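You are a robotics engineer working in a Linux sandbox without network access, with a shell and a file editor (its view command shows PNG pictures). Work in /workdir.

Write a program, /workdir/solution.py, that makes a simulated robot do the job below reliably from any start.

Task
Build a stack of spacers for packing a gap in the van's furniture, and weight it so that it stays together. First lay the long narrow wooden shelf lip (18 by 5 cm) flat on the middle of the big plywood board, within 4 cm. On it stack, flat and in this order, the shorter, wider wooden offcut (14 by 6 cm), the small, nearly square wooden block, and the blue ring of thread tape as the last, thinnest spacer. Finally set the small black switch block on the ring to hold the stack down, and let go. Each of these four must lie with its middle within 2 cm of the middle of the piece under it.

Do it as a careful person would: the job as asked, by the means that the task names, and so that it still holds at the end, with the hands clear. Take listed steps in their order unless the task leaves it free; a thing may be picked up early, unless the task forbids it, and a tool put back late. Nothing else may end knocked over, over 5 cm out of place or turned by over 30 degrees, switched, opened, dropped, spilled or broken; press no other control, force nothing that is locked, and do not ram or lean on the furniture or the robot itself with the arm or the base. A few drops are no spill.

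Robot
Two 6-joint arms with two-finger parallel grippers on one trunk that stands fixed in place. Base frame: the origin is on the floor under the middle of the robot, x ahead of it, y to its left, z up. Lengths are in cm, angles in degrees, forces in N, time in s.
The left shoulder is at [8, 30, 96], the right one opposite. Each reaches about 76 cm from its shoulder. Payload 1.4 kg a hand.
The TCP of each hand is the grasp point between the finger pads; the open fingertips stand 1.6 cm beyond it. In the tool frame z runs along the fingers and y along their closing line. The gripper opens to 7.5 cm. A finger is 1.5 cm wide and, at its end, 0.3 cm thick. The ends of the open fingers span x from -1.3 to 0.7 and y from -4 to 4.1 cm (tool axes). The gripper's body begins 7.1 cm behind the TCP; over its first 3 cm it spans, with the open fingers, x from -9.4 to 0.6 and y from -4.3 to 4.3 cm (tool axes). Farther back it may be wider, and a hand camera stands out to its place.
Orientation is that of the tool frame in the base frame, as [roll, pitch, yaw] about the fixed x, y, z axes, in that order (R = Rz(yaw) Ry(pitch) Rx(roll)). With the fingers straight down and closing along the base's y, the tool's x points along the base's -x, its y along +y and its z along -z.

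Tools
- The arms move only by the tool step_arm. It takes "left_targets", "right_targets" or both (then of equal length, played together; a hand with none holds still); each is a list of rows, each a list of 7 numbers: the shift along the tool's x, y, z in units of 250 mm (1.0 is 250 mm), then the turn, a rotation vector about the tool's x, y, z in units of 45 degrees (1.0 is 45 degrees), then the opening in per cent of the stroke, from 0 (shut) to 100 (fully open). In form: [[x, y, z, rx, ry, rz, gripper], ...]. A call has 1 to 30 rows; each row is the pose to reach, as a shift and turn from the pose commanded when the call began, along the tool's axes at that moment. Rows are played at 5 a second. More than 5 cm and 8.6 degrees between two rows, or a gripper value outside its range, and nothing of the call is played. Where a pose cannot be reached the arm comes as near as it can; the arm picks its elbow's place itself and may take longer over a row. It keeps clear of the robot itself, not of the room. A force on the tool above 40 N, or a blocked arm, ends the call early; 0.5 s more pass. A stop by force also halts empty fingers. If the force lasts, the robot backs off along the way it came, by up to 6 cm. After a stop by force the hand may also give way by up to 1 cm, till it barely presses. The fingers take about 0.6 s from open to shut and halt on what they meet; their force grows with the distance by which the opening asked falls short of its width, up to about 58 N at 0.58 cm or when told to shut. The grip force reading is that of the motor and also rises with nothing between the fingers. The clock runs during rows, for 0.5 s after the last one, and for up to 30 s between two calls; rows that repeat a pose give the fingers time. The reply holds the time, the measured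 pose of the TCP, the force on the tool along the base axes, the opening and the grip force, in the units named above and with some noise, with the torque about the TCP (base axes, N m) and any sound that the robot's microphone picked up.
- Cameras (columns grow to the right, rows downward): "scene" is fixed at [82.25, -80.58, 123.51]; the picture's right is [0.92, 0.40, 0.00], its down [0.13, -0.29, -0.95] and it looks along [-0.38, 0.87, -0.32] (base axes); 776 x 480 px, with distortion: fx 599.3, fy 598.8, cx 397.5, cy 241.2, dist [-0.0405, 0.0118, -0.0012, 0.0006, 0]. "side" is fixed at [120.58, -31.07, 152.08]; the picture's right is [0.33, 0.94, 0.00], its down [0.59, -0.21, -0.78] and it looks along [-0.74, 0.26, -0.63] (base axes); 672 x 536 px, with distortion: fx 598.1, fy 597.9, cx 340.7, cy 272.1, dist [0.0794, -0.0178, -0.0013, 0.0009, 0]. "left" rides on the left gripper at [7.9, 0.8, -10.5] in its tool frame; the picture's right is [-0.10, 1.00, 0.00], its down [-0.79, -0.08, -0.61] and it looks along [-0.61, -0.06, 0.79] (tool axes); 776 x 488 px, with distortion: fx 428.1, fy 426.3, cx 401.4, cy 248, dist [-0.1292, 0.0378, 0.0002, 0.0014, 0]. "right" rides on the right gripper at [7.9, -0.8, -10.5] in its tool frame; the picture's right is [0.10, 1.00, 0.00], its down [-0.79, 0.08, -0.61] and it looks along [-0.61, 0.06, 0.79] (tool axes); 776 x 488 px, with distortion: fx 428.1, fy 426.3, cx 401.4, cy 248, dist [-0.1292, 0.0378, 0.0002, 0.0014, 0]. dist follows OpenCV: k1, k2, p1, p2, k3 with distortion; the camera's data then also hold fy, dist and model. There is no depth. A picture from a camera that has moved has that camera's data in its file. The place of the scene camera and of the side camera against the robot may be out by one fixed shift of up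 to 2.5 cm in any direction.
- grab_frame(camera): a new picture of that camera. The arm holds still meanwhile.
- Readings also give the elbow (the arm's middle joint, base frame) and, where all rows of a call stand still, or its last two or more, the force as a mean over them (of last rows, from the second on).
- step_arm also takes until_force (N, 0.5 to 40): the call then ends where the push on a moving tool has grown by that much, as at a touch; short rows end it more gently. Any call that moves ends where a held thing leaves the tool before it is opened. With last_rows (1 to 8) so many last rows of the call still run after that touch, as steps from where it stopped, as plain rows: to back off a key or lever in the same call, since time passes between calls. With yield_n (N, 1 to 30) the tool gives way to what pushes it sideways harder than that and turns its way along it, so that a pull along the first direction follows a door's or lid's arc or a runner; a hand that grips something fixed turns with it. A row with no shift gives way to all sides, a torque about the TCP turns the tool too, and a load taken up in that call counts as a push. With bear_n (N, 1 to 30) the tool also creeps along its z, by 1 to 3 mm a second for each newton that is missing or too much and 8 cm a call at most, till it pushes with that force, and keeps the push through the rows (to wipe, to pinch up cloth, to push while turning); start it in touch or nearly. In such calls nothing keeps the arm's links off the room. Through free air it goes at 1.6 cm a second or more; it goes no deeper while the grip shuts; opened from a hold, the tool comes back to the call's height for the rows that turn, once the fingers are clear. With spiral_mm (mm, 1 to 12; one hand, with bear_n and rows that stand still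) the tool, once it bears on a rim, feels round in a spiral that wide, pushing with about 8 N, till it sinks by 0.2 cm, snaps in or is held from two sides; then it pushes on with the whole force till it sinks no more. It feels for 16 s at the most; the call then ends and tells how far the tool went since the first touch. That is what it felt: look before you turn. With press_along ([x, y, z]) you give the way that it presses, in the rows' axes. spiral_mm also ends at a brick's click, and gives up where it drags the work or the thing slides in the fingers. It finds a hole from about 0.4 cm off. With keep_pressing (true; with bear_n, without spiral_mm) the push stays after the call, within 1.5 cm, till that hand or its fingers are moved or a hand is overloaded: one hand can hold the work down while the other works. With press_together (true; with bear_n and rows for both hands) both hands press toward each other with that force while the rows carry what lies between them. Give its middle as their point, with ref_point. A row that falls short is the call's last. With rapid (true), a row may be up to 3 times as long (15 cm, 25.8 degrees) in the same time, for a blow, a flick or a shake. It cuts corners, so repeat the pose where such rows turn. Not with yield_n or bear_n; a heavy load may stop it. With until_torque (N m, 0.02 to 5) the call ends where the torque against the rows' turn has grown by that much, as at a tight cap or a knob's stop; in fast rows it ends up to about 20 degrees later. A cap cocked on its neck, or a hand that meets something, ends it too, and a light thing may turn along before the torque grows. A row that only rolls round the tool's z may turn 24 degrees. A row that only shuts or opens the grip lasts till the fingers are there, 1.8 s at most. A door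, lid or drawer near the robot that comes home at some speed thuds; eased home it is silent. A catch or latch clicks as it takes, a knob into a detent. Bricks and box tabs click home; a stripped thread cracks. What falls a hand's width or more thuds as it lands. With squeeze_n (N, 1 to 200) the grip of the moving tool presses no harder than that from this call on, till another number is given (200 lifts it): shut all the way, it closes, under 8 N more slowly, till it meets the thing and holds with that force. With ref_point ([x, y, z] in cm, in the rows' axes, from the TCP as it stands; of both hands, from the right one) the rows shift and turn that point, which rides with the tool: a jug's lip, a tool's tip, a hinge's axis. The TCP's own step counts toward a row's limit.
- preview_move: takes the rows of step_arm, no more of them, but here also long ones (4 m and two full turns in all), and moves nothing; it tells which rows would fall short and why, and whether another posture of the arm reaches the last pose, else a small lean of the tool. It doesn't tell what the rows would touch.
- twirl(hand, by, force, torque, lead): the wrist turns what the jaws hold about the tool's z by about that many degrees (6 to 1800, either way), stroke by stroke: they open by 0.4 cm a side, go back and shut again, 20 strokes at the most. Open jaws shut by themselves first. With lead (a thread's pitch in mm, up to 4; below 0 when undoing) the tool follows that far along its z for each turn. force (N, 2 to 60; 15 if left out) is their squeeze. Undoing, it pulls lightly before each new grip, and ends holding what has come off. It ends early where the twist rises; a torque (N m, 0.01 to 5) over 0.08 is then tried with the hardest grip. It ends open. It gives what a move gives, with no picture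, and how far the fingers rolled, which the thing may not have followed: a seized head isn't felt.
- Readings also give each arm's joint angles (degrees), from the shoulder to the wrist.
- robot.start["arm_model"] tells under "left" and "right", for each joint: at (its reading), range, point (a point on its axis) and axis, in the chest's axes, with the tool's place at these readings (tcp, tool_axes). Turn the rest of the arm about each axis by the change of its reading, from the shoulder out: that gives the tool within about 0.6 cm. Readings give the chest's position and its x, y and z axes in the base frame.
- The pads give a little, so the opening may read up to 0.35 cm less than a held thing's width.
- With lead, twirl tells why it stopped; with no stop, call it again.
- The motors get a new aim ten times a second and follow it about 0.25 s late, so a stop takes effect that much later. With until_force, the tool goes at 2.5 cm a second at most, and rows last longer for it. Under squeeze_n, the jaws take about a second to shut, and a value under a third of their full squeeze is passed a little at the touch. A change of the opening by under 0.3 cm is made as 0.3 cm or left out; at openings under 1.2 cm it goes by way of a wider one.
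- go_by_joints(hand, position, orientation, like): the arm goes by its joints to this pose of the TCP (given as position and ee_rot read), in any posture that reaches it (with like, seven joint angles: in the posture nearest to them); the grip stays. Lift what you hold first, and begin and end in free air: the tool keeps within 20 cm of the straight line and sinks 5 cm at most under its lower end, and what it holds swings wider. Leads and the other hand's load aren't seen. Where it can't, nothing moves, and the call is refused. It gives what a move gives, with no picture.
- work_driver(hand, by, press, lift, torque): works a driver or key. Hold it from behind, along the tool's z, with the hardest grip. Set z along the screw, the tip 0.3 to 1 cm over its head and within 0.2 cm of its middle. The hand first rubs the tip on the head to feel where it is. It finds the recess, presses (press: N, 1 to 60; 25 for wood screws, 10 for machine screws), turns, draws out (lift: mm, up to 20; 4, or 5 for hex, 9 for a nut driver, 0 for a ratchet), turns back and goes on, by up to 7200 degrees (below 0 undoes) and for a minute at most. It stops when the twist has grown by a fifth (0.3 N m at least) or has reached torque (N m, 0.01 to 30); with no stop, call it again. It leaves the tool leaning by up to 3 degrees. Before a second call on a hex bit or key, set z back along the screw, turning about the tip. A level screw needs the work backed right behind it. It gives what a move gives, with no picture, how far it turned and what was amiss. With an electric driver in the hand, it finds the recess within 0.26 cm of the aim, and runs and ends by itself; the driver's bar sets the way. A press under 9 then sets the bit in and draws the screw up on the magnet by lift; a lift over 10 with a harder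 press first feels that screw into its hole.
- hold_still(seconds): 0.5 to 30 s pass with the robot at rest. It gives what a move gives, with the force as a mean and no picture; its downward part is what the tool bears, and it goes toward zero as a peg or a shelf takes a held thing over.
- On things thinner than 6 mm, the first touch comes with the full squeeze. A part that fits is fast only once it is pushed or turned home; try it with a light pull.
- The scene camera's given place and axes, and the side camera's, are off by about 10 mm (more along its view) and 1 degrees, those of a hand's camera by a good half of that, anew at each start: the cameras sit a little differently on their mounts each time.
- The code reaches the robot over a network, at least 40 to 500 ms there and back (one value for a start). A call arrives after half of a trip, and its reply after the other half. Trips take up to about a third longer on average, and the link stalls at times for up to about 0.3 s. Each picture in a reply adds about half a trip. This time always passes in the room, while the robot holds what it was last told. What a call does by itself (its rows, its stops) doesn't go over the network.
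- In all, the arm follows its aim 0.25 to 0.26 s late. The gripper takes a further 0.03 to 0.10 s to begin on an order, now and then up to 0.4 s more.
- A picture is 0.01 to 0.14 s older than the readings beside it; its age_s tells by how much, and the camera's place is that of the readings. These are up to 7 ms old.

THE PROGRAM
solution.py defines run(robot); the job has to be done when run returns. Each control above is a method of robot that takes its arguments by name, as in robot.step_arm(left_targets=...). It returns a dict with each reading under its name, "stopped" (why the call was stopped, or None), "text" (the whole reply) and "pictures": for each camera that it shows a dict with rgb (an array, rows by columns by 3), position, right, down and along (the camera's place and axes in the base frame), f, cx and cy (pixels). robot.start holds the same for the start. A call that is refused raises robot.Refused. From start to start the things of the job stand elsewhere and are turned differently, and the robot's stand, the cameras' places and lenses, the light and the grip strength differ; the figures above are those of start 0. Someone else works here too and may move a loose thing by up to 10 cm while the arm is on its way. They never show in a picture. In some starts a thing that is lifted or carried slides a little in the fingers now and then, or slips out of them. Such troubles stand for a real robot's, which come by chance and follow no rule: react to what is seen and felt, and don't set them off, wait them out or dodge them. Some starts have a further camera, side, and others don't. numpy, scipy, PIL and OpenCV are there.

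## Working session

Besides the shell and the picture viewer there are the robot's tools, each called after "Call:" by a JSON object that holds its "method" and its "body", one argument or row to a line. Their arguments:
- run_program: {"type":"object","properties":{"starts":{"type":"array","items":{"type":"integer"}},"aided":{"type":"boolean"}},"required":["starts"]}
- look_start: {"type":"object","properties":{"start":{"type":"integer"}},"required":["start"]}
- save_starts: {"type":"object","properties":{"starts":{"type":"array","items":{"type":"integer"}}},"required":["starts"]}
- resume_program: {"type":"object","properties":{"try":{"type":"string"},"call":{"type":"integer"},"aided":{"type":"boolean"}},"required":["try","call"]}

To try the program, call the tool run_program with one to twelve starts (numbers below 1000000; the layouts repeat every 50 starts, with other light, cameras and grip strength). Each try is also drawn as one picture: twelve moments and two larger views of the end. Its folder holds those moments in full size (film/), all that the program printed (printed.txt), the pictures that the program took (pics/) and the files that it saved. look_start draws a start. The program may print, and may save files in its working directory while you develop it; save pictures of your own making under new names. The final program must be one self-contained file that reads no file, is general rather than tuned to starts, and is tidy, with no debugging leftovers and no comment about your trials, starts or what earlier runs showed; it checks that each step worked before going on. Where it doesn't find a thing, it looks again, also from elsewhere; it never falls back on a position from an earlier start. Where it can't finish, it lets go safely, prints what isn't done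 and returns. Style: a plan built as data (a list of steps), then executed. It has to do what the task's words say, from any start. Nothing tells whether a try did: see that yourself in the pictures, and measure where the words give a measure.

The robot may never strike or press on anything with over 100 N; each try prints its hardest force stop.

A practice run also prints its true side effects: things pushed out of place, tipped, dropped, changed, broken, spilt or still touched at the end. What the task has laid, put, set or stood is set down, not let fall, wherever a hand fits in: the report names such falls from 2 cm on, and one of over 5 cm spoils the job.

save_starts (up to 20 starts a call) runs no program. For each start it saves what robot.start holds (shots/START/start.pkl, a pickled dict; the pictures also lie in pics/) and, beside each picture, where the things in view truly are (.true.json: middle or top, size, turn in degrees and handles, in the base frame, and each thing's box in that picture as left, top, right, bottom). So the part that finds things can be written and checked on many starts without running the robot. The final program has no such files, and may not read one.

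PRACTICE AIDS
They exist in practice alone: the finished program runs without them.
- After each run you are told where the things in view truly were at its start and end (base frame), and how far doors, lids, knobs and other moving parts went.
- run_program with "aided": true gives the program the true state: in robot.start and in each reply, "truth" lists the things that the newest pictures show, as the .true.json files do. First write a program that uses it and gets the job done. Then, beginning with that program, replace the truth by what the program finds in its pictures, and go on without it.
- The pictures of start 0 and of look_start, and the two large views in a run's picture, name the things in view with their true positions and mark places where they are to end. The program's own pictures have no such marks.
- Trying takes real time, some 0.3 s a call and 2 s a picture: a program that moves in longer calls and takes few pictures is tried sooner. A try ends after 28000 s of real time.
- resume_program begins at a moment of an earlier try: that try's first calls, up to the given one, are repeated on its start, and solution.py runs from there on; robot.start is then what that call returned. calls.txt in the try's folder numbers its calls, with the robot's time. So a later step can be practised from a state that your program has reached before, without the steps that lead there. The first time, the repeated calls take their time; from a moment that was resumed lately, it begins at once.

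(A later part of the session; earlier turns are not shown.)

```bash
cd /workdir; cat src/c_picture.py src/d_world.py
```

```text
# ---------------------------------------------------------------- pictures

GAMMA = 2.2


class Picture:
    """One picture of a hand's camera, with the means to find edges in it."""
    DIRECTIONS = 8

    def __init__(self, shot):
        self.rgb = np.asarray(shot["rgb"])[..., :3].astype(np.float32)
        self.size = np.array(self.rgb.shape[1::-1])
        self.focal = np.array([shot["f"], shot.get("fy", shot["f"])])
        self.middle = np.array([shot["cx"], shot["cy"]])
        self.lens = np.array(shot.get("dist", [0] * 5), float)[:4]
        self.given = frame(shot["position"], np.column_stack([shot["right"], shot["down"], shot["along"]]))
        self.soft = cv2.GaussianBlur(self.rgb ** GAMMA, (0, 0), 0.7) ** (1 / GAMMA)
        self.log = np.log(cv2.GaussianBlur(self.rgb, (0, 0), 1.0) + 12)
        warmth = self.log[..., 0] - self.log[..., 2]
        wooden = (warmth > 0.2) & (self.log[..., 1] > np.percentile(self.log[..., 1], 45))
        wooden |= wooden.mean() < 0.02
        self.bench_colour = np.median(self.log[wooden], axis=0)
        self.hidden = np.zeros(self.rgb.shape[:2], np.uint8)
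        slopes = [cv2.Sobel(self.log, -1, dx, 1 - dx) / 8 for dx in (1, 0)]
        self.whiten = self._whitening(slopes, wooden)
        self.maps = self._edge_maps([cv2.transform(slope, self.whiten) for slope in slopes])

    @staticmethod
    def _whitening(slopes, wooden):
        """The colour scaling under which grain and the bench's stripes have unit size."""
        samples = np.vstack([cv2.blur(slope, (3, 3))[wooden][::5] for slope in slopes]).astype(float)
        kept = samples[np.linalg.norm(samples, axis=1) <= np.percentile(np.linalg.norm(samples, axis=1), 90)]
        for _ in range(3):
            values, vectors = np.linalg.eigh(kept.T @ kept / len(kept) + 1e-7 * np.eye(3))
            whiten = (vectors / np.sqrt(values)).T
            kept = samples[np.linalg.norm(samples @ whiten.T, axis=1) < 4]
        return whiten.astype(np.float32)

    def _edge_maps(self, slopes):
        """At half size, per blur and direction: how much more edge there is than round about."""
        strengths = []
        for angle in np.arange(self.DIRECTIONS) * np.pi / self.DIRECTIONS:
            stroke = np.zeros((11, 11), np.float32)
            for step in np.linspace(-5, 5, 41):
                stroke[round(5 + step * np.cos(angle)), round(5 - step * np.sin(angle))] += 1 / 41
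            across = cv2.filter2D(cv2.addWeighted(slopes[0], np.cos(angle), slopes[1], np.sin(angle), 0), -1, stroke)
            strengths.append(np.sqrt(cv2.transform(across * across, np.ones((1, 3), np.float32))))
        maps = []
        for i, strength in enumerate(strengths):
            clear = np.maximum(strength - strengths[i - self.DIRECTIONS // 2], 0) ** 2
            edge = cv2.resize(clear / (clear + 12), None, fx=0.5, fy=0.5, interpolation=cv2.INTER_AREA)
            levels = [cv2.GaussianBlur(cv2.dilate(edge, np.ones((grow, grow))), (0, 0), blur)
                      for grow, blur in ((3, 2.2), (1, 1.3), (1, 0.5))]
            maps.append([level - 0.7 * cv2.blur(level, (21, 21)) for level in levels])
        return np.array(maps).swapaxes(0, 1)

    def project(self, points):
        """Pixels of points that are given in the camera's axes."""
        depth = np.maximum(points[..., 2], 0.5)
        x, y = points[..., 0] / depth, points[..., 1] / depth
        k1, k2, p1, p2 = self.lens
        square = np.minimum(x * x + y * y, 2.5)
        scale = 1 + k1 * square + k2 * square * square
        bent = [x * scale + 2 * p1 * x * y + p2 * (square + 2 * x * x),
                y * scale + p1 * (square + 2 * y * y) + 2 * p2 * x * y]
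        return np.stack(bent, axis=-1) * self.focal + self.middle

    def hide_fingers(self, mount, opening, rim):
        to_camera = inverse(mount)
        self.hidden[:] = 0
        for side in (1, -1):
            outline = np.vstack([FINGER_BACK[::-1], FINGER_FRONT, FINGER_ROOT[:2]])
            outline = np.vstack([finger_points(outline, opening, side), finger_points(FINGER_ROOT[3:], opening, side)])
            pixels = self.project(apply(to_camera, outline))
            pixels = np.insert(pixels, -1, pixels[-2:] + [0, 300], axis=0)
            cv2.fillPoly(self.hidden, [np.rint(pixels).astype(np.int32)], 1)
        rail = self.project(apply(to_camera, [[0.6, y, -6.2] for y in np.linspace(-1, 1, 5) * (opening / 2 + 2.5)]))
        cv2.fillPoly(self.hidden, [np.rint(np.vstack([rail, rail[[-1, 0]] + [0, 300]])).astype(np.int32)], 1)
        self.hidden = cv2.dilate(self.hidden, cv2.getStructuringElement(cv2.MORPH_ELLIPSE, (2 * rim + 1,) * 2))

    def hide(self, points):
        """Leaves out what lies round these points, which are given in the camera's axes."""
        if points[:, 2].min() > 2:
            hull = cv2.convexHull(np.rint(self.project(points)).astype(np.int32))
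            cv2.polylines(cv2.fillConvexPoly(self.hidden, hull, 1), [hull], True, 1, 7)

    def inside(self, pixels, border=3):
        return ((pixels > border) & (pixels < self.size - 1 - border)).all(axis=-1)

    def in_sight(self, pixels):
        x, y = np.moveaxis(np.clip(np.rint(pixels), 0, self.size - 1).astype(int), -1, 0)
        return self.inside(pixels) & (self.hidden[y, x] == 0)

    def match(self, a, b, normals, tones, reach):
        """For strokes from a to b: how far along its normal the nearest fitting edge lies, and how clear it is."""
        steps = np.arange(-reach - 2.5, reach + 2.6, 0.5)
        grid = (a[:, None, None] + (b - a)[:, None, None] * np.linspace(0.06, 0.94, 9)[None, None, :, None]
                + normals[:, None, None] * steps[None, :, None, None]).astype(np.float32)
        profile = cv2.remap(self.soft, grid.reshape(len(a), -1, 2), None, cv2.INTER_LINEAR,
                            borderMode=cv2.BORDER_REPLICATE).reshape(*grid.shape[:3], 3).mean(axis=2)
        level = cv2.blur(profile, (9, 1))[:, 1:-1] + 12
        rise, steps = profile[:, 2:] - profile[:, :-2], steps[1:-1]
        slope = (rise / level) @ self.whiten.T
        strength = np.linalg.norm(slope, axis=2)
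        strength *= np.where(((rise / level) * tones[:, None]).sum(axis=2) >= 0, 1, 0.3)
        peak = (strength >= np.roll(strength, 1, axis=1)) & (strength > np.roll(strength, -1, axis=1))
        clear = peak * strength ** 2 / (strength ** 2 + 12) * (abs(steps) <= reach)
        best = (clear * strength ** 0.25 * np.exp(-(steps / reach) ** 2)).argmax(axis=1).clip(4, len(steps) - 5)
        rows, near = np.arange(len(a)), best[:, None] + np.arange(-4, 5)
        light = (profile / 255) ** GAMMA
        even = (light[:, 2:] - light[:, :-2])[rows[:, None], near] / (level[rows, best][:, None] / 255) ** GAMMA
        bump = ((even @ self.whiten.T) * (even[:, 4:5] @ self.whiten.T)).sum(axis=2)
        bump = np.maximum(bump - 0.5 * bump.max(axis=1, keepdims=True), 0) + 1e-9
        return (bump * steps[near]).sum(axis=1) / bump.sum(axis=1), clear[rows, best]

    def from_above(self, image, camera, xs, ys, z):
        """The image as a map of the level z, and which cells of it are in sight."""
        grid = np.stack(np.meshgrid(xs, ys, [z], indexing="ij"), axis=-1)[:, :, 0]
        points = apply(inverse(camera), grid)
        pixels = self.project(points)
        seen = self.in_sight(pixels) & (points[..., 2] > 3)
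        return cv2.remap(image, pixels.astype(np.float32), None, cv2.INTER_LINEAR), seen


# ---------------------------------------------------------------- what is where

def spread(cm, degrees):
    return np.r_[np.broadcast_to(cm, 3), np.radians(np.broadcast_to(degrees, 3))]


# An arm's errors: joint offsets, the shoulder's mount, the camera's seat, and a rest that varies with posture.
OFFSETS, MOUNT, SEAT, REST = slice(0, 6), slice(6, 12), slice(12, 18), slice(18, 24)
ARM_SPREAD = np.r_[0.25, 0.3, 0.2, 3.0, 1.5, 2.7, spread([0.2, 0.3, 0.12], [0.2, 0.3, 0.3]),
                   spread([0.45, 0.45, 0.7], [0.3, 0.25, 0.7]), spread(0.1, 0.15)]
USUAL_OFFSETS = np.array([0, 0.3, 0.05, 0, 0, 0])
USUAL_MOUNT = spread([0, 0, -0.2], [0, -1.0, 0])
SAG = np.array([0, 0.12, 0.08, 0.41, 0, 0])
UPRIGHT = np.array([0.0, 26, 93, 61, 90, 0])    # in this posture the wrist's offsets leave the TCP in place

# How little may be known of a thing's pose.
ANYWHERE = spread([6, 6, 0.02], [0.1, 0.1, 20])
LAID = spread([0.25, 0.25, 0.02], [0.1, 0.1, 2])
NUDGED = spread([0.8, 0.8, 0], [0, 0, 7])
TIPPED = spread([0.4, 0.4, 0.35], [8, 8, 4])
GRIPPED = spread([0.2, 0.12, 0.2], [1.2, 1.5, 1.2])
CREPT = spread([0.04, 0.01, 0.04], [0.1, 0.4, 0.1])
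SLID = spread([0.7, 0.03, 0.7], [0.5, 9, 0.5])
DEBUG = False

# The search for edges: per round the blur, the next round's jitter in pixels, and how many guesses it keeps.
SEARCH_ROUNDS = ((0, 4, 200), (0, 3, 150), (0, 2, 100), (1, 1.5, 60), (1, 1, 40), (2, 0.7, 20), (2, 0.4, 8), (2, 0, 1))


@dataclass
class Strokes:
    """Short pieces of the edges that a picture should show, in their owners' axes."""
    owner: np.ndarray
    a: np.ndarray
    b: np.ndarray
    inward: np.ndarray
    tone: np.ndarray

    def only(self, kept):
        return Strokes(*(column[kept] for column in vars(self).values()))


class World:
    """A Kalman filter over the errors of both arms and the poses of the things."""

    def __init__(self, start):
        self.kinematics = {hand: Kinematics(start, hand) for hand in HANDS}
        sizes = {**{hand: len(ARM_SPREAD) for hand in HANDS}, **{name: 6 for name in SHAPES}}
        ends = np.cumsum(list(sizes.values()))
        self.index = {key: np.arange(end - size, end) for (key, size), end in zip(sizes.items(), ends)}
        self.state, self.cov = np.zeros(ends[-1]), np.eye(ends[-1])
        self.anchor, self.holder, self.bench_edge = {}, {}, MAP_X[0]
        self.joints, self.loads, self.opening, self.given_seat, self.levers = {}, {}, {}, {}, {}
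        self.random = np.random.default_rng(0)
        for hand in HANDS:
            self._reset(self.index[hand], ARM_SPREAD)
            self.read(hand, start)
            pose, points, axes = self.kinematics[hand].chain(UPRIGHT)
            self.levers[hand] = np.radians(np.cross(axes, pose[:3, 3] - points))[3:]
            self.given_seat[hand] = inverse(self.kinematics[hand].tool) @ Picture(start["pictures"][hand]).given

    def _reset(self, index, sigma):
        self.state[index], self.cov[index], self.cov[:, index] = 0, 0, 0
        self.cov[index, index] = np.square(sigma)

    def read(self, hand, reply):
        """Takes over an arm's readings; the farther it has moved, the less is known of its rest error."""
        kinematics = self.kinematics[hand]
        coarse = np.array(reply[hand + "_joint angles"])[kinematics.used]
        fine = kinematics.solve(read_pose(reply, hand), coarse, margin=-5)
        joints = coarse if fine is None or abs(fine - coarse).max() > 1 else fine
        if hand in self.joints:
            moved = max(np.linalg.norm(joints - self.joints[hand]) - 0.06, 0)
            keep, rest = np.exp(-max(moved / 20, np.sqrt(moved / 40))), self.index[hand][REST]
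            self.state[rest] *= keep
            self.cov[rest] *= keep
            self.cov[:, rest] *= keep
            self.cov[rest, rest] += (1 - keep ** 2) * ARM_SPREAD[REST] ** 2
        self.joints[hand], self.loads[hand] = joints, kinematics.loads(joints)
        self.opening[hand] = reply[hand + "_opening"]

    def tool(self, hand, state=None, joints=None):
        """Where the tool really is, now or at other joint readings."""
        errors = (self.state if state is None else state)[self.index[hand]]
        loads = self.loads[hand] if joints is None else self.kinematics[hand].loads(joints)
        joints = self.joints[hand] if joints is None else joints
        pose = self.kinematics[hand].forward(joints + USUAL_OFFSETS + errors[OFFSETS] + SAG * loads)
        shoulder = self.kinematics[hand].points[1]
        pose[:3, 3] -= shoulder + errors[OFFSETS][3:] @ self.levers[hand]
        pose = nudge(USUAL_MOUNT + errors[MOUNT]) @ pose @ nudge(errors[REST])
        pose[:3, 3] += shoulder
        return pose

    def joints_for(self, hand, goal, seed, margin=1.0):
        """The joint readings at which the tool really is at the goal, or None."""
        kinematics, joints = self.kinematics[hand], seed
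        for _ in range(3):
            error = inverse(self.tool(hand, joints=joints)) @ kinematics.forward(joints)
            joints = kinematics.solve(goal @ error, joints, margin)
            if joints is None:
                break
        return joints

    def seat(self, hand, state=None):
        """The camera's pose in the tool's axes."""
        return self.given_seat[hand] @ nudge((self.state if state is None else state)[self.index[hand][SEAT]])

    def camera(self, hand):
        return self.tool(hand) @ self.seat(hand)

    def bulk(self, hand, joints=None):
        """Balls round an arm and its hand, each as x, y, z and radius."""
        tool = self.tool(hand, joints=joints)
        _, shoulder, elbow, wrist, *_ = self.kinematics[hand].chain(self.joints[hand] if joints is None else joints)[1]
        balls = np.vstack([[0, 0, -2, 4.5], HAND_BULK]) * [1, SIDE[hand], 1, 1]
        links = dotted([shoulder, elbow, wrist], 5)
        return np.vstack([np.c_[apply(tool, balls[:, :3]), balls[:, 3]], np.c_[links, np.full(len(links), 4.8)]])

    def bench(self):
        return Prism(rectangle(100, 240) + [self.bench_edge + 50, 0], 0, BENCH_Z, "wood")

    def local(self, name, state=None):
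        """A thing's pose in the base frame, or in the axes of the tool that holds it."""
        return self.anchor[name] @ nudge((self.state if state is None else state)[self.index[name]])

    def pose(self, name):
        return self.tool(self.holder[name]) @ self.local(name) if self.holder[name] else self.local(name)

    def put(self, name, pose, sigma, holder=None):
        self.anchor[name] = inverse(self.tool(holder)) @ pose if holder else pose
        self.holder[name] = holder
        self._reset(self.index[name], np.full(6, 1e-5))
        self.loosen(name, sigma)

    def loosen(self, name, sigma):
        """Lets a thing have moved by about sigma: in its own axes, or in the tool's if it is held."""
        way = np.eye(6)
        if self.holder[name]:
            tool = inverse(self.local(name))
            way[:3, :3] = way[3:, 3:] = tool[:3, :3]
            way[:3, 3:] = np.cross(tool[:3, 3], tool[:3, :3].T).T
        way[5] *= SHAPES[name].period > 0
        self.cov[np.ix_(self.index[name], self.index[name])] += way @ np.diag(sigma ** 2) @ way.T

    def held_by(self, hand):
        return next((name for name, holder in self.holder.items() if holder == hand), None)

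    def middle(self, name):
        """The middle of a thing's top, where the next piece is to lie."""
        return apply(self.pose(name), [*centroid(SHAPES[name].body.outline), SHAPES[name].top])

    def uppermost(self, name):
        """The thing on top of the pile that this thing bears; itself if it bears none."""
        for other in self.anchor:
            if other != name and not self.holder[other]:
                x, y, z = apply(inverse(self.pose(name)), self.pose(other)[:3, 3])
                above = self.pose(other)[2, 3] > self.pose(name)[2, 3] + 0.5
                if above and z > 1 and SHAPES[name].body.distance(np.array([x, y, 0.5])) < 0.5:
                    return self.uppermost(other)
        return name

    def forget(self, name):
        self.anchor.pop(name, None)
        self.holder.pop(name, None)

    def save(self):
        return self.state.copy(), self.cov.copy(), dict(self.anchor), dict(self.holder)

    def restore(self, saved):
        self.state, self.cov, self.anchor, self.holder = (part.copy() for part in saved)

    def _in_camera(self, hand, state):
        """The frame of each thing, and of the fingers, in the camera's axes."""
        frames = {"fingers": inverse(self.seat(hand, state))}
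        frames[hand], frames[None] = frames["fingers"], frames["fingers"] @ inverse(self.tool(hand, state))
        for name, holder in self.holder.items():
            if holder not in frames:
                frames[holder] = frames[None] @ self.tool(holder, state)
            frames[name] = frames[holder] @ self.local(name, state)
        return frames

    def _pixels(self, picture, hand, strokes, points, state):
        frames, placed = self._in_camera(hand, state), np.empty_like(points)
        for owner in set(strokes.owner):
            placed[..., strokes.owner == owner, :] = apply(frames[owner], points[..., strokes.owner == owner, :])
        return picture.project(placed)

    def _strokes(self, picture, hand, names):
        frames, rows = self._in_camera(hand, self.state), []
        for name in names:
            if name == "fingers":
                edges = [(*finger_points(line[i:i + 2], self.opening[hand], side), np.array([0, way * side, 0]), "black")
                         for line, way in ((FINGER_BACK, 1), (FINGER_FRONT, -1)) for i in (0, 1) for side in (1, -1)]
            else:
                edges = [edge for part in SHAPES[name].parts for edge in part.edges(inverse(frames[name])[:3, 3])]
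            for a, b, inward, tone in edges:
                length = np.linalg.norm(b - a) * picture.focal[0] / max(apply(frames[name], (a + b) / 2)[2], 8)
                cuts = np.linspace(a, b, max(1, round(length / 20)) + 1)
                rows += [(name, p, q, inward / np.linalg.norm(inward), TONES[tone]) for p, q in zip(cuts, cuts[1:])]
        if not rows:
            return Strokes(*[np.zeros(0)] * 5)
        strokes = Strokes(*(np.array(column) for column in zip(*rows)))
        middles = (strokes.a + strokes.b) / 2
        for owner in names:
            middles[strokes.owner == owner] = apply(frames[owner], middles[strokes.owner == owner])
        kept = (middles[:, 2] > 3) & picture.inside(picture.project(middles), -60)
        rim = np.where(strokes.owner == "fingers", 0.3, -0.02)[:, None]
        for name, part in [(name, part) for name in self.anchor for part in SHAPES[name].parts]:
            back = inverse(frames[name])
            kept &= ~part.hides(apply(back, middles), back[:3, 3], rim)
        back = inverse(frames[None])
        kept &= ~self.bench().hides(apply(back, middles) + 0.2 * UP, back[:3, 3] - 0.2 * UP, 0)
        return strokes.only(kept)

    def _slopes(self, picture, hand, strokes):
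        """The strokes' middles in pixels, and how they move with each part of the state."""
        middles, owners = (strokes.a + strokes.b) / 2, set(strokes.owner) - {"fingers"}
        pixels = self._pixels(picture, hand, strokes, middles, self.state)
        slopes = np.zeros((*pixels.shape, len(self.state)))
        for key in {hand} | owners | {self.holder[name] or hand for name in owners}:
            for i in self.index[key]:
                state = self.state.copy()
                state[i] += 1e-4
                slopes[..., i] = (self._pixels(picture, hand, strokes, middles, state) - pixels) / 1e-4
        return pixels, slopes

    def _search(self, picture, hand, strokes, within):
        """Moves the state to where the edges fit best, within its spread and about so many pixels."""
        pixels, slopes = self._slopes(picture, hand, strokes)
        values, vectors = np.linalg.eigh(self.cov)
        root = vectors * np.sqrt(values.clip(0))
        _, sizes, ways = np.linalg.svd((slopes @ root).reshape(-1, len(root)), full_matrices=False)
        sizes /= np.sqrt(len(pixels))
        if sizes[0] < 0.6:
            return
        shrink = (within / np.hypot(sizes, within))[sizes > 0.5]
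        ways, sizes = root @ ways[sizes > 0.5].T * shrink, sizes[sizes > 0.5] * shrink
        moves = (slopes @ ways).reshape(-1, len(sizes)).T.astype(np.float32) / 2
        a, b = self._pixels(picture, hand, strokes, np.array([strokes.a, strokes.b]), self.state)
        weights = np.minimum(np.linalg.norm(b - a, axis=1) / 20, 1.3).astype(np.float32)
        direction = np.rint(np.arctan2((b - a)[:, 0], (a - b)[:, 1]) / np.pi * Picture.DIRECTIONS).astype(int)
        blind = np.ones(picture.maps.shape[2:], bool)
        blind[2:-2, 2:-2] = False if "fingers" in strokes.owner else picture.hidden[::2, ::2][2:-2, 2:-2] > 0
        maps = np.where(blind, np.float32(0.08), picture.maps)
        guesses = 1.3 * self.random.standard_normal((int(np.clip(6 * np.prod(1 + sizes / 3), 500, 20000)), len(sizes)))
        guesses[0] = 0
        for level, jitter, kept in SEARCH_ROUNDS:
            spots = (guesses.astype(np.float32) @ moves).reshape(len(guesses), -1, 2) + (pixels / 2 + 0.25).astype(np.float32)
            x, y = (spots[..., i].clip(0, blind.shape[1 - i] - 1).astype(np.int32) for i in (0, 1))
            score = maps[level][direction % Picture.DIRECTIONS, y, x] @ weights - 0.12 * (guesses ** 2).sum(axis=1)
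            best = guesses[np.argsort(-score)[:kept]]
            guesses = np.tile(best, (2000 // kept, 1))
            guesses[len(best):] += self.random.standard_normal(guesses[len(best):].shape) * np.minimum(jitter / sizes, 0.5)
        if DEBUG: print('      search', set(strokes.owner), sizes.round(1), best[0].round(1), round(float(score.max()),1), len(pixels))
        self.state += ways @ best[0]

    def _measure(self, picture, hand, strokes, reach):
        """Each stroke's normal, the offset of its edge, that edge's clearness, and the stroke's worth."""
        middles = (strokes.a + strokes.b) / 2
        points = np.array([strokes.a, strokes.b, middles, middles + 0.05 * strokes.inward])
        a, b, middle, inner = self._pixels(picture, hand, strokes, points, self.state)
        length = np.linalg.norm(b - a, axis=1)
        normals = (b - a)[:, ::-1] * [-1, 1] / np.maximum(length, 1e-6)[:, None]
        normals *= np.where(((inner - middle) * normals).sum(axis=1) < 0, -1, 1)[:, None]
        offsets, clear = picture.match(a, b, normals, strokes.tone, reach)
        seen = np.where(strokes.owner == "fingers", picture.inside(middle), picture.in_sight(a) & picture.in_sight(b))
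        return normals, offsets, clear, seen * np.minimum(length / 20, 1)

    def _refine(self, picture, hand, strokes, prior, trust):
        """An iterated filter update, from the present state on."""
        for count, reach in enumerate((5, 4, 3, 2.5, 2, 2)):
            if count % 2 == 0:
                slopes = self._slopes(picture, hand, strokes)[1]
            normals, offsets, clear, worth = self._measure(picture, hand, strokes, reach)
            rows = np.einsum("ij,ijk->ik", normals, slopes)
            wanted, left = offsets + rows @ (self.state - prior), offsets
            for _ in range(3):
                weights = trust * worth * clear / (1 + (left / (0.3 * reach)) ** 2) ** 2
                information = rows.T @ (rows * weights[:, None])
                gain = self.cov @ np.linalg.inv(np.eye(len(prior)) + information @ self.cov)
                self.state = prior + gain @ rows.T @ (weights * wanted)
                left = wanted - rows @ (self.state - prior)
        self.cov = (gain + gain.T) / 2

    def fits(self, picture, hand, names):
        """How well the picture bears out each of these things."""
        strokes = self._strokes(picture, hand, names)
        if not len(strokes.owner):
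            return {name: Fit(0, 0, 0) for name in names}
        _, offsets, clear, worth = self._measure(picture, hand, strokes, 2.5)
        met = worth * np.minimum(clear / 0.6, 1) * np.clip(2 - abs(offsets), 0, 1)
        a, b = self._pixels(picture, hand, strokes, np.array([strokes.a, strokes.b]), self.state)
        whole = np.minimum(np.linalg.norm(b - a, axis=1) / 20, 1)
        return {name: Fit(*(float(part[strokes.owner == name].sum()) for part in (whole, worth, met))) for name in names}

    def observe(self, picture, hand, names, within=1e6, trust=1.0):
        """Fits these things, or the fingers, to a picture. Gives the fit of each."""
        prior, strokes = self.state.copy(), self._strokes(picture, hand, names)
        if len(strokes.owner) > 3:
            self._search(picture, hand, strokes, within)
            strokes = self._strokes(picture, hand, names)
        if len(strokes.owner) > 3:
            self._refine(picture, hand, strokes, prior, trust)
        else:
            self.state = prior
        return self.fits(picture, hand, names)


@dataclass
class Fit:
    """How many strokes of a thing face the camera, how many the picture should show, and how many it does."""
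    whole: float
    due: float
    met: float

    @property
    def share(self):
        return self.met / max(self.due, 1e-6)

    def convinces(self, name):
        wooden = SHAPES[name].body.tone == "wood"
        return self.due > max(0.65 * self.whole, 4) and self.share > (0.9 if wooden else 0.65)
```

```bash
cd /workdir; cat src/e_finding.py src/f_arm.py src/g_room.py
```

```text
# ---------------------------------------------------------------- finding things

CELL = 0.3
MAP_X, MAP_Y = np.arange(27, 84, CELL), np.arange(-57, 57, CELL)


class Map:
    """A picture as a map of one level, with the means to try an outline at every place."""

    def __init__(self, picture, camera, z):
        log, self.seen = picture.from_above(picture.log, camera, MAP_X, MAP_Y, z)
        light, bluer, self.redness = ((log - picture.bench_colour) @ np.float32(TONES[tone])
                                      for tone in ("lit", "blue", "wood"))
        self.kinds = {"wood": (bluer < 0.22) & (light > -2), "blue": bluer > 0.65,
                      "black": (light < -1.3) & (bluer > 0.22) & (bluer < 0.75)}
        self.clear = cv2.erode(self.seen.astype(np.uint8), np.ones((3, 3))).astype(np.float32)
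        even = cv2.transform(log, picture.whiten)
        self.slopes = [cv2.Sobel(even, -1, 1 - dx, dx) / 8 * self.clear[..., None] for dx in (1, 0)]
        self.edges = {}

    def edge(self, heading):
        """How clear an edge runs through each cell along this heading."""
        heading = 5 * round(heading / 5) % 180
        if heading not in self.edges:
            x, y = ahead(heading)[:2]
            stroke = np.zeros((11, 11), np.float32)
            for step in np.linspace(-4, 4, 33):
                stroke[round(5 + step * x), round(5 + step * y)] += 1 / 33
            across = cv2.filter2D(cv2.addWeighted(self.slopes[0], -y, self.slopes[1], x, 0), -1, stroke)
            square = cv2.transform(across * across, np.ones((1, 3), np.float32))
            edge = cv2.GaussianBlur(cv2.dilate(square / (square + 30), np.ones((2, 2))), (0, 0), 0.8)
            self.edges[heading] = np.pad((edge - 0.7 * cv2.blur(edge, (17, 17))) * self.clear, 70)
        return self.edges[heading]

    def outline_score(self, outline):
        total, count = np.zeros(self.seen.shape, np.float32), 0
        for a, b in zip(outline, np.roll(outline, -1, axis=0)):
            pieces = max(np.linalg.norm(b - a) / 2.2, 1e-3)
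            edge = self.edge(np.degrees(np.arctan2(*(b - a)[::-1])))
            for share in (np.arange(np.ceil(pieces)) + 0.5) / np.ceil(pieces):
                x, y = 70 + np.rint((a + share * (b - a)) / CELL).astype(int)
                total += edge[x:x + len(MAP_X), y:y + len(MAP_Y)] * (pieces / np.ceil(pieces))
            count += pieces
        return total / count

    def _mean(self, image, mask):
        mask = mask.astype(np.float32) / mask.sum()
        share = cv2.filter2D(self.clear, -1, mask)
        return np.where(share > 0.4, cv2.filter2D(image * self.clear, -1, mask) / (share + 1e-6), np.nan)

    def colour_score(self, outline, tone):
        """How well the colours inside the outline and round it suit a thing of this tone; 0 if they don't."""
        size = int(np.linalg.norm(outline, axis=1).max() / CELL) + 12
        inside = np.zeros((2 * size + 1,) * 2, np.uint8)
        cv2.fillPoly(inside, [np.rint(outline[:, ::-1] / CELL + size).astype(np.int32)], 1)
        around = cv2.dilate(inside, np.ones((19, 19))) - cv2.dilate(inside, np.ones((9, 9)))
        filled = self._mean(self.kinds[tone], inside)
        if tone == "wood":
            redder = self._mean(self.redness, inside) - self._mean(self.redness, around)
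            return np.where(filled > 0.65, (redder / 0.02).clip(0.01, 1), 0)
        bare = self._mean(self.kinds["wood"], around)
        return np.where((filled > 0.55) & (bare > 0.6), filled + bare - 1, 0)

    def places(self, shape, free):
        """The best places for a thing among the free cells, each as score, x, y and yaw."""
        best, yaws = np.full(self.seen.shape, -1.0), np.zeros(self.seen.shape)
        for yaw in range(0, shape.period or 1, 5):
            outline = shape.body.outline @ flat(0, 0, 0, yaw)[:2, :2].T
            if yaw % 15 == 0:
                colour = self.colour_score(outline, shape.body.tone)
            score = np.where(free & (colour > 0), self.outline_score(outline) + 0.25 * colour, -1)
            best, yaws = np.maximum(best, score), np.where(score > best, yaw, yaws)
        peaks = np.argwhere((best > 0.35) & (best == cv2.dilate(best, np.ones((9, 9)))))
        return sorted(((best[i, j], MAP_X[i], MAP_Y[j], yaws[i, j]) for i, j in peaks), reverse=True)[:4]


def bench_edge(picture, camera):
    """The x at which the bright bench top begins, or None."""
    red, seen = picture.from_above(picture.log[..., 0].copy(), camera, MAP_X, MAP_Y, BENCH_Z)
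    rise, seen = red[2:] - red[:-2], seen[2:] & seen[:-2]
    steps = [np.median(row[kept]) if kept.sum() > 80 else 0 for row, kept in zip(rise, seen)]
    return MAP_X[1 + np.argmax(steps)] if max(steps) > 0.15 else None


def find(world, hand, picture, name, under=None, doubted=()):
    """Looks for a thing that lies on the bench, or on another thing. Gives whether it is there."""
    shape, z = SHAPES[name], world.pose(under)[2, 3] + SHAPES[under].body.high if under else BENCH_Z
    cells = np.stack(np.meshgrid(MAP_X, MAP_Y, [z + 0.9], indexing="ij"), axis=-1)[:, :, 0]
    free = cells[..., 0] > world.bench_edge
    for other in set(world.anchor) - set(doubted):
        points = apply(inverse(world.pose(other)), cells - 1.5 * UP * (other == under))
        distance = SHAPES[other].body.distance(points)
        free &= distance < 1 if other == under else distance > 0.5
    saved, best = world.save(), (0, world.save())
    for score, x, y, yaw in Map(picture, world.camera(hand), z + shape.body.high).places(shape, free):
        world.put(name, flat(x, y, z, yaw), ANYWHERE)
        fit = world.observe(picture, hand, [name], within=3.5)[name]
        if DEBUG: print("   ", name, round(score, 2), round(x, 1), round(y, 1), yaw, fit)
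        if fit.convinces(name) and fit.met > best[0]:
            best = fit.met, world.save()
        world.restore(saved)
    world.restore(best[1])
    return name in world.anchor


# ---------------------------------------------------------------- moving an arm

class Trouble(Exception):
    """A step did not go as planned and has to be thought over."""


@contextmanager
def reported():
    """Tells of a trouble, and goes on."""
    try:
        yield
    except Trouble as trouble:
        print("Trouble:", trouble)


class Arm:
    """Moves one arm by its joints, and makes up for their friction."""
    FRICTION = np.array([0.15, 0.6, 0.45, 0.5, 0.22, 0.18])

    def __init__(self, robot, world, hand):
        self.robot, self.world, self.hand = robot, world, hand
        self.kinematics = world.kinematics[hand]
        self.command, self.aim = read_pose(robot.start, hand), world.joints[hand].copy()
        self.lag = {1: self.FRICTION.copy(), -1: -self.FRICTION}
        self.way = np.zeros(6)
        self.grip = 100.0

    @property
    def joints(self):
        return self.world.joints[self.hand]

    def _play(self, aims, **options):
        for first in range(0, len(aims), 30):
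            poses = [self.kinematics.forward(aim) for aim in aims[first:first + 30]]
            steps = [inverse(self.command) @ pose for pose in poses]
            rows = [[*(step[:3, 3] / 25).tolist(), *(np.degrees(turn_vector(step[:3, :3])) / 45).tolist(), self.grip]
                    for step in steps]
            try:
                reply = self.robot.step_arm(**{self.hand + "_targets": rows}, **options)
            except self.robot.Refused as refusal:
                raise Trouble(f"the {self.hand} arm refused to move: {refusal}") from refusal
            for hand in HANDS:
                self.world.read(hand, reply)
            self.command, self.aim = poses[-1], aims[first:first + 30][-1]
            if reply["stopped"]:
                self.command, self.aim = read_pose(reply, self.hand), self.joints.copy()
                raise Trouble(f"the {self.hand} arm was stopped: {reply['stopped']}")

    def follow(self, path, pace=3.0):
        """Goes through these joint readings, by about so many cm a row."""
        aims, aim, at = [], self.aim, self.joints
        moved = np.zeros(6, bool)
        for joints in self.kinematics.sample([at, *path], pace)[1:]:
            moving = abs(joints - at) > 0.06
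            self.way = np.where(moving, np.sign(joints - at), self.way)
            wanted = np.where(moving, joints + np.where(self.way > 0, self.lag[1], self.lag[-1]), aim)
            wanted = wanted.clip(self.kinematics.range[:, 0] + 0.3, self.kinematics.range[:, 1] - 0.3)
            aims += self.kinematics.sample([aim, wanted], 4.5, 8)[1:]
            aim, at, moved = wanted, np.where(moving, joints, at), moved | moving
        if moved.any():
            self._play(aims + aims[-1:])
            for way, lag in self.lag.items():
                seen = (self.aim - self.joints).clip(way * self.FRICTION - 1.5, way * self.FRICTION + 1.5)
                lag += np.where(moved & (self.way == way), 0.25 * (seen - lag), 0)

    def reach(self, goal):
        joints = self.world.joints_for(self.hand, goal, self.joints)
        if joints is None:
            raise Trouble(f"the {self.hand} arm can't reach there")
        return joints

    def glide(self, goal, pace=1.0):
        """Takes the tool along a straight line."""
        start = self.world.tool(self.hand)
        count = int(apart(start, goal)[0] / 1.5) + 1
        self.follow([self.reach(between(start, goal, (i + 1) / count)) for i in range(count)], pace)

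    def settle(self, goal, within=0.1, tries=4):
        """Corrects till the tool is that near to the goal. Gives what is left, in cm."""
        for _ in range(tries):
            if apart(self.world.tool(self.hand), goal)[0] < within:
                break
            self.glide(goal)
        return apart(self.world.tool(self.hand), goal)[0]

    def trim(self, point, by, joints, axes):
        """Shifts a point that rides with the tool along some axes, by a few joints. The rest stay stuck."""
        _, pivots, ways = self.kinematics.chain(self.joints)
        slope = np.radians(np.cross(ways, point - pivots))[joints][:, axes].T
        goal = self.joints.copy()
        goal[joints] += np.linalg.lstsq(slope, np.asarray(by)[axes], rcond=None)[0].clip(-2.5, 2.5)
        self.follow([goal], 0.15)

    def set_jaws(self, opening, squeeze=200):
        self.grip = float(np.clip(100 * opening / FULL_OPENING, 0, 100))
        self._play([self.aim] * 3, squeeze_n=squeeze)
        return self.world.opening[self.hand]


# ---------------------------------------------------------------- room to move

LEAST_ROOM, TRAVEL_ROOM = 0.15, 1.6
LEAST_BEND = 24      # the elbow's reading, some way short of the stretched arm


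class Room:
    """Tells where a hand can be, given the bench and the things that are known."""

    def __init__(self, world, hand, opening=None, without=None):
        self.world, self.hand, self.kinematics = world, hand, world.kinematics[hand]
        self.shoulder = self.kinematics.points[0]
        opening = world.opening[hand] if opening is None else opening
        fingers = np.vstack([finger_points(FINGER_BULK, opening, side) for side in (1, -1)])
        self.balls = np.vstack([np.c_[fingers, np.zeros(len(fingers))], HAND_BULK * [1, SIDE[hand], 1, 1]])
        self.obstacles = [(np.eye(4), world.bench())]
        self.obstacles += [(inverse(world.pose(name)), SHAPES[name].bulk)
                           for name in world.anchor if name != without and world.holder[name] != hand]

    def _distances(self, points):
        return np.min([prism.distance(apply(back, points)) for back, prism in self.obstacles], axis=0)

    def of_hand(self, tool):
        return (self._distances(apply(tool, self.balls[:, :3])) - self.balls[:, 3]).min()

    def tightness(self, tool):
        """The cost of a pose that leaves the camera or the gripper's body little room."""
        balls = self.balls[-len(HAND_BULK):]
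        return max(0, 1.2 - (self._distances(apply(tool, balls[:, :3])) - balls[:, 3]).min())

    def of_thing(self, name, pose):
        rim = SHAPES[name].rim
        return self._distances(apply(pose, np.vstack([rim, rim[::3] * 0.4, rim + SHAPES[name].top * UP]))).min()

    def at(self, tool):
        """The room round the hand and what it holds."""
        load = self.world.held_by(self.hand)
        return min(self.of_hand(tool), self.of_thing(load, tool @ self.world.local(load)) if load else np.inf)

    def of_arms(self, joints):
        """The room between this arm and the other."""
        own, other = self.world.bulk(self.hand, joints), self.world.bulk(OTHER[self.hand])
        return (np.linalg.norm(own[:, None, :3] - other[:, :3], axis=2) - own[:, 3:] - other[:, 3]).min()

    def outward(self, point):
        """The heading from the shoulder to a point."""
        return bearing(np.asarray(point)[:2] - self.shoulder[:2])

    def posture(self, tool, margin=3):
        """The joints for a pose that is within reach with some degrees to spare, or None."""
        wrist = apply(tool, [0, 0, -16.65])
        if np.linalg.norm(wrist - self.kinematics.points[1]) > 60:
            return None
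        seed = UPRIGHT + [-SIDE[self.hand] * self.outward(wrist), 0, 0, -30, 0, 0]
        joints = self.world.joints_for(self.hand, tool, seed, margin)
        return joints if joints is not None and joints[2] >= LEAST_BEND + 2 * margin else None

    def _raised(self, joints, z):
        """The same tool pose at a greater height, drawn in as far as the arm needs."""
        tool = self.world.tool(self.hand, joints=joints)
        if tool[2, 3] >= z:
            return joints
        for inward in (0, 2, 4, 7, 10, 14):
            raised = self.posture(shifted(tool, (z - tool[2, 3]) * UP - inward * ahead(self.outward(tool[:3, 3]))))
            if raised is not None:
                return raised
        return joints

    def is_free(self, path, wanted=TRAVEL_ROOM):
        """Whether the room along a path is as wanted, or near its ends as much as these allow."""
        path = self.kinematics.sample(path, 1.0)
        tools = np.array([self.world.tool(self.hand, joints=joints) for joints in path])
        rooms = np.array([self.at(tool) for tool in tools])
        if min(self.of_arms(joints) for joints in path[::-3]) < min(self.of_arms(path[0]) - 0.5, 1):
            return False
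        allowed = [rooms[end] + 0.25 * np.linalg.norm(tools[:, :3, 3] - tools[end, :3, 3], axis=1) for end in (0, -1)]
        return (rooms > np.minimum(np.minimum(*allowed), wanted) - 0.15).all()

    def route(self, goal, lift=0.0):
        """Joint readings that lead to the goal over whatever is in the way."""
        start = self.world.joints[self.hand]
        heights = sorted(self.world.tool(self.hand, joints=joints)[2, 3] for joints in (start, goal))
        for z in [heights[0] + lift, *(heights[1] + rise for rise in (0, 2, 4, 7, 11, 16))]:
            path = [self._raised(start, z), self._raised(goal, z), goal]
            if z >= heights[0] + lift and self.is_free([start, *path]):
                return path
        raise Trouble(f"the {self.hand} arm has no free way")

    def way_out(self, length=4.5):
        """The pose a short, straight way off that takes the hand most surely clear."""
        tool, best = self.world.tool(self.hand), None
        back = -ahead(bearing(tool[:, 2] - tool[:, 0]))
        for rank, slope in enumerate((None, 60, 90, 20, 0)):
            way = -tool[:3, 2] if slope is None else back * np.cos(np.radians(slope)) + UP * np.sin(np.radians(slope))
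            if self.world.joints_for(self.hand, shifted(tool, length * way), self.world.joints[self.hand]) is not None:
                rooms = [self.at(shifted(tool, share * length * way)) for share in np.linspace(0.15, 1, 7)]
                score = 3 * min(min(rooms), 0.3) + min(rooms[-1], 1.0) - 0.1 * rank
                if best is None or score > best[0]:
                    best = score, shifted(tool, length * way)
        return tool if best is None else best[1]
```

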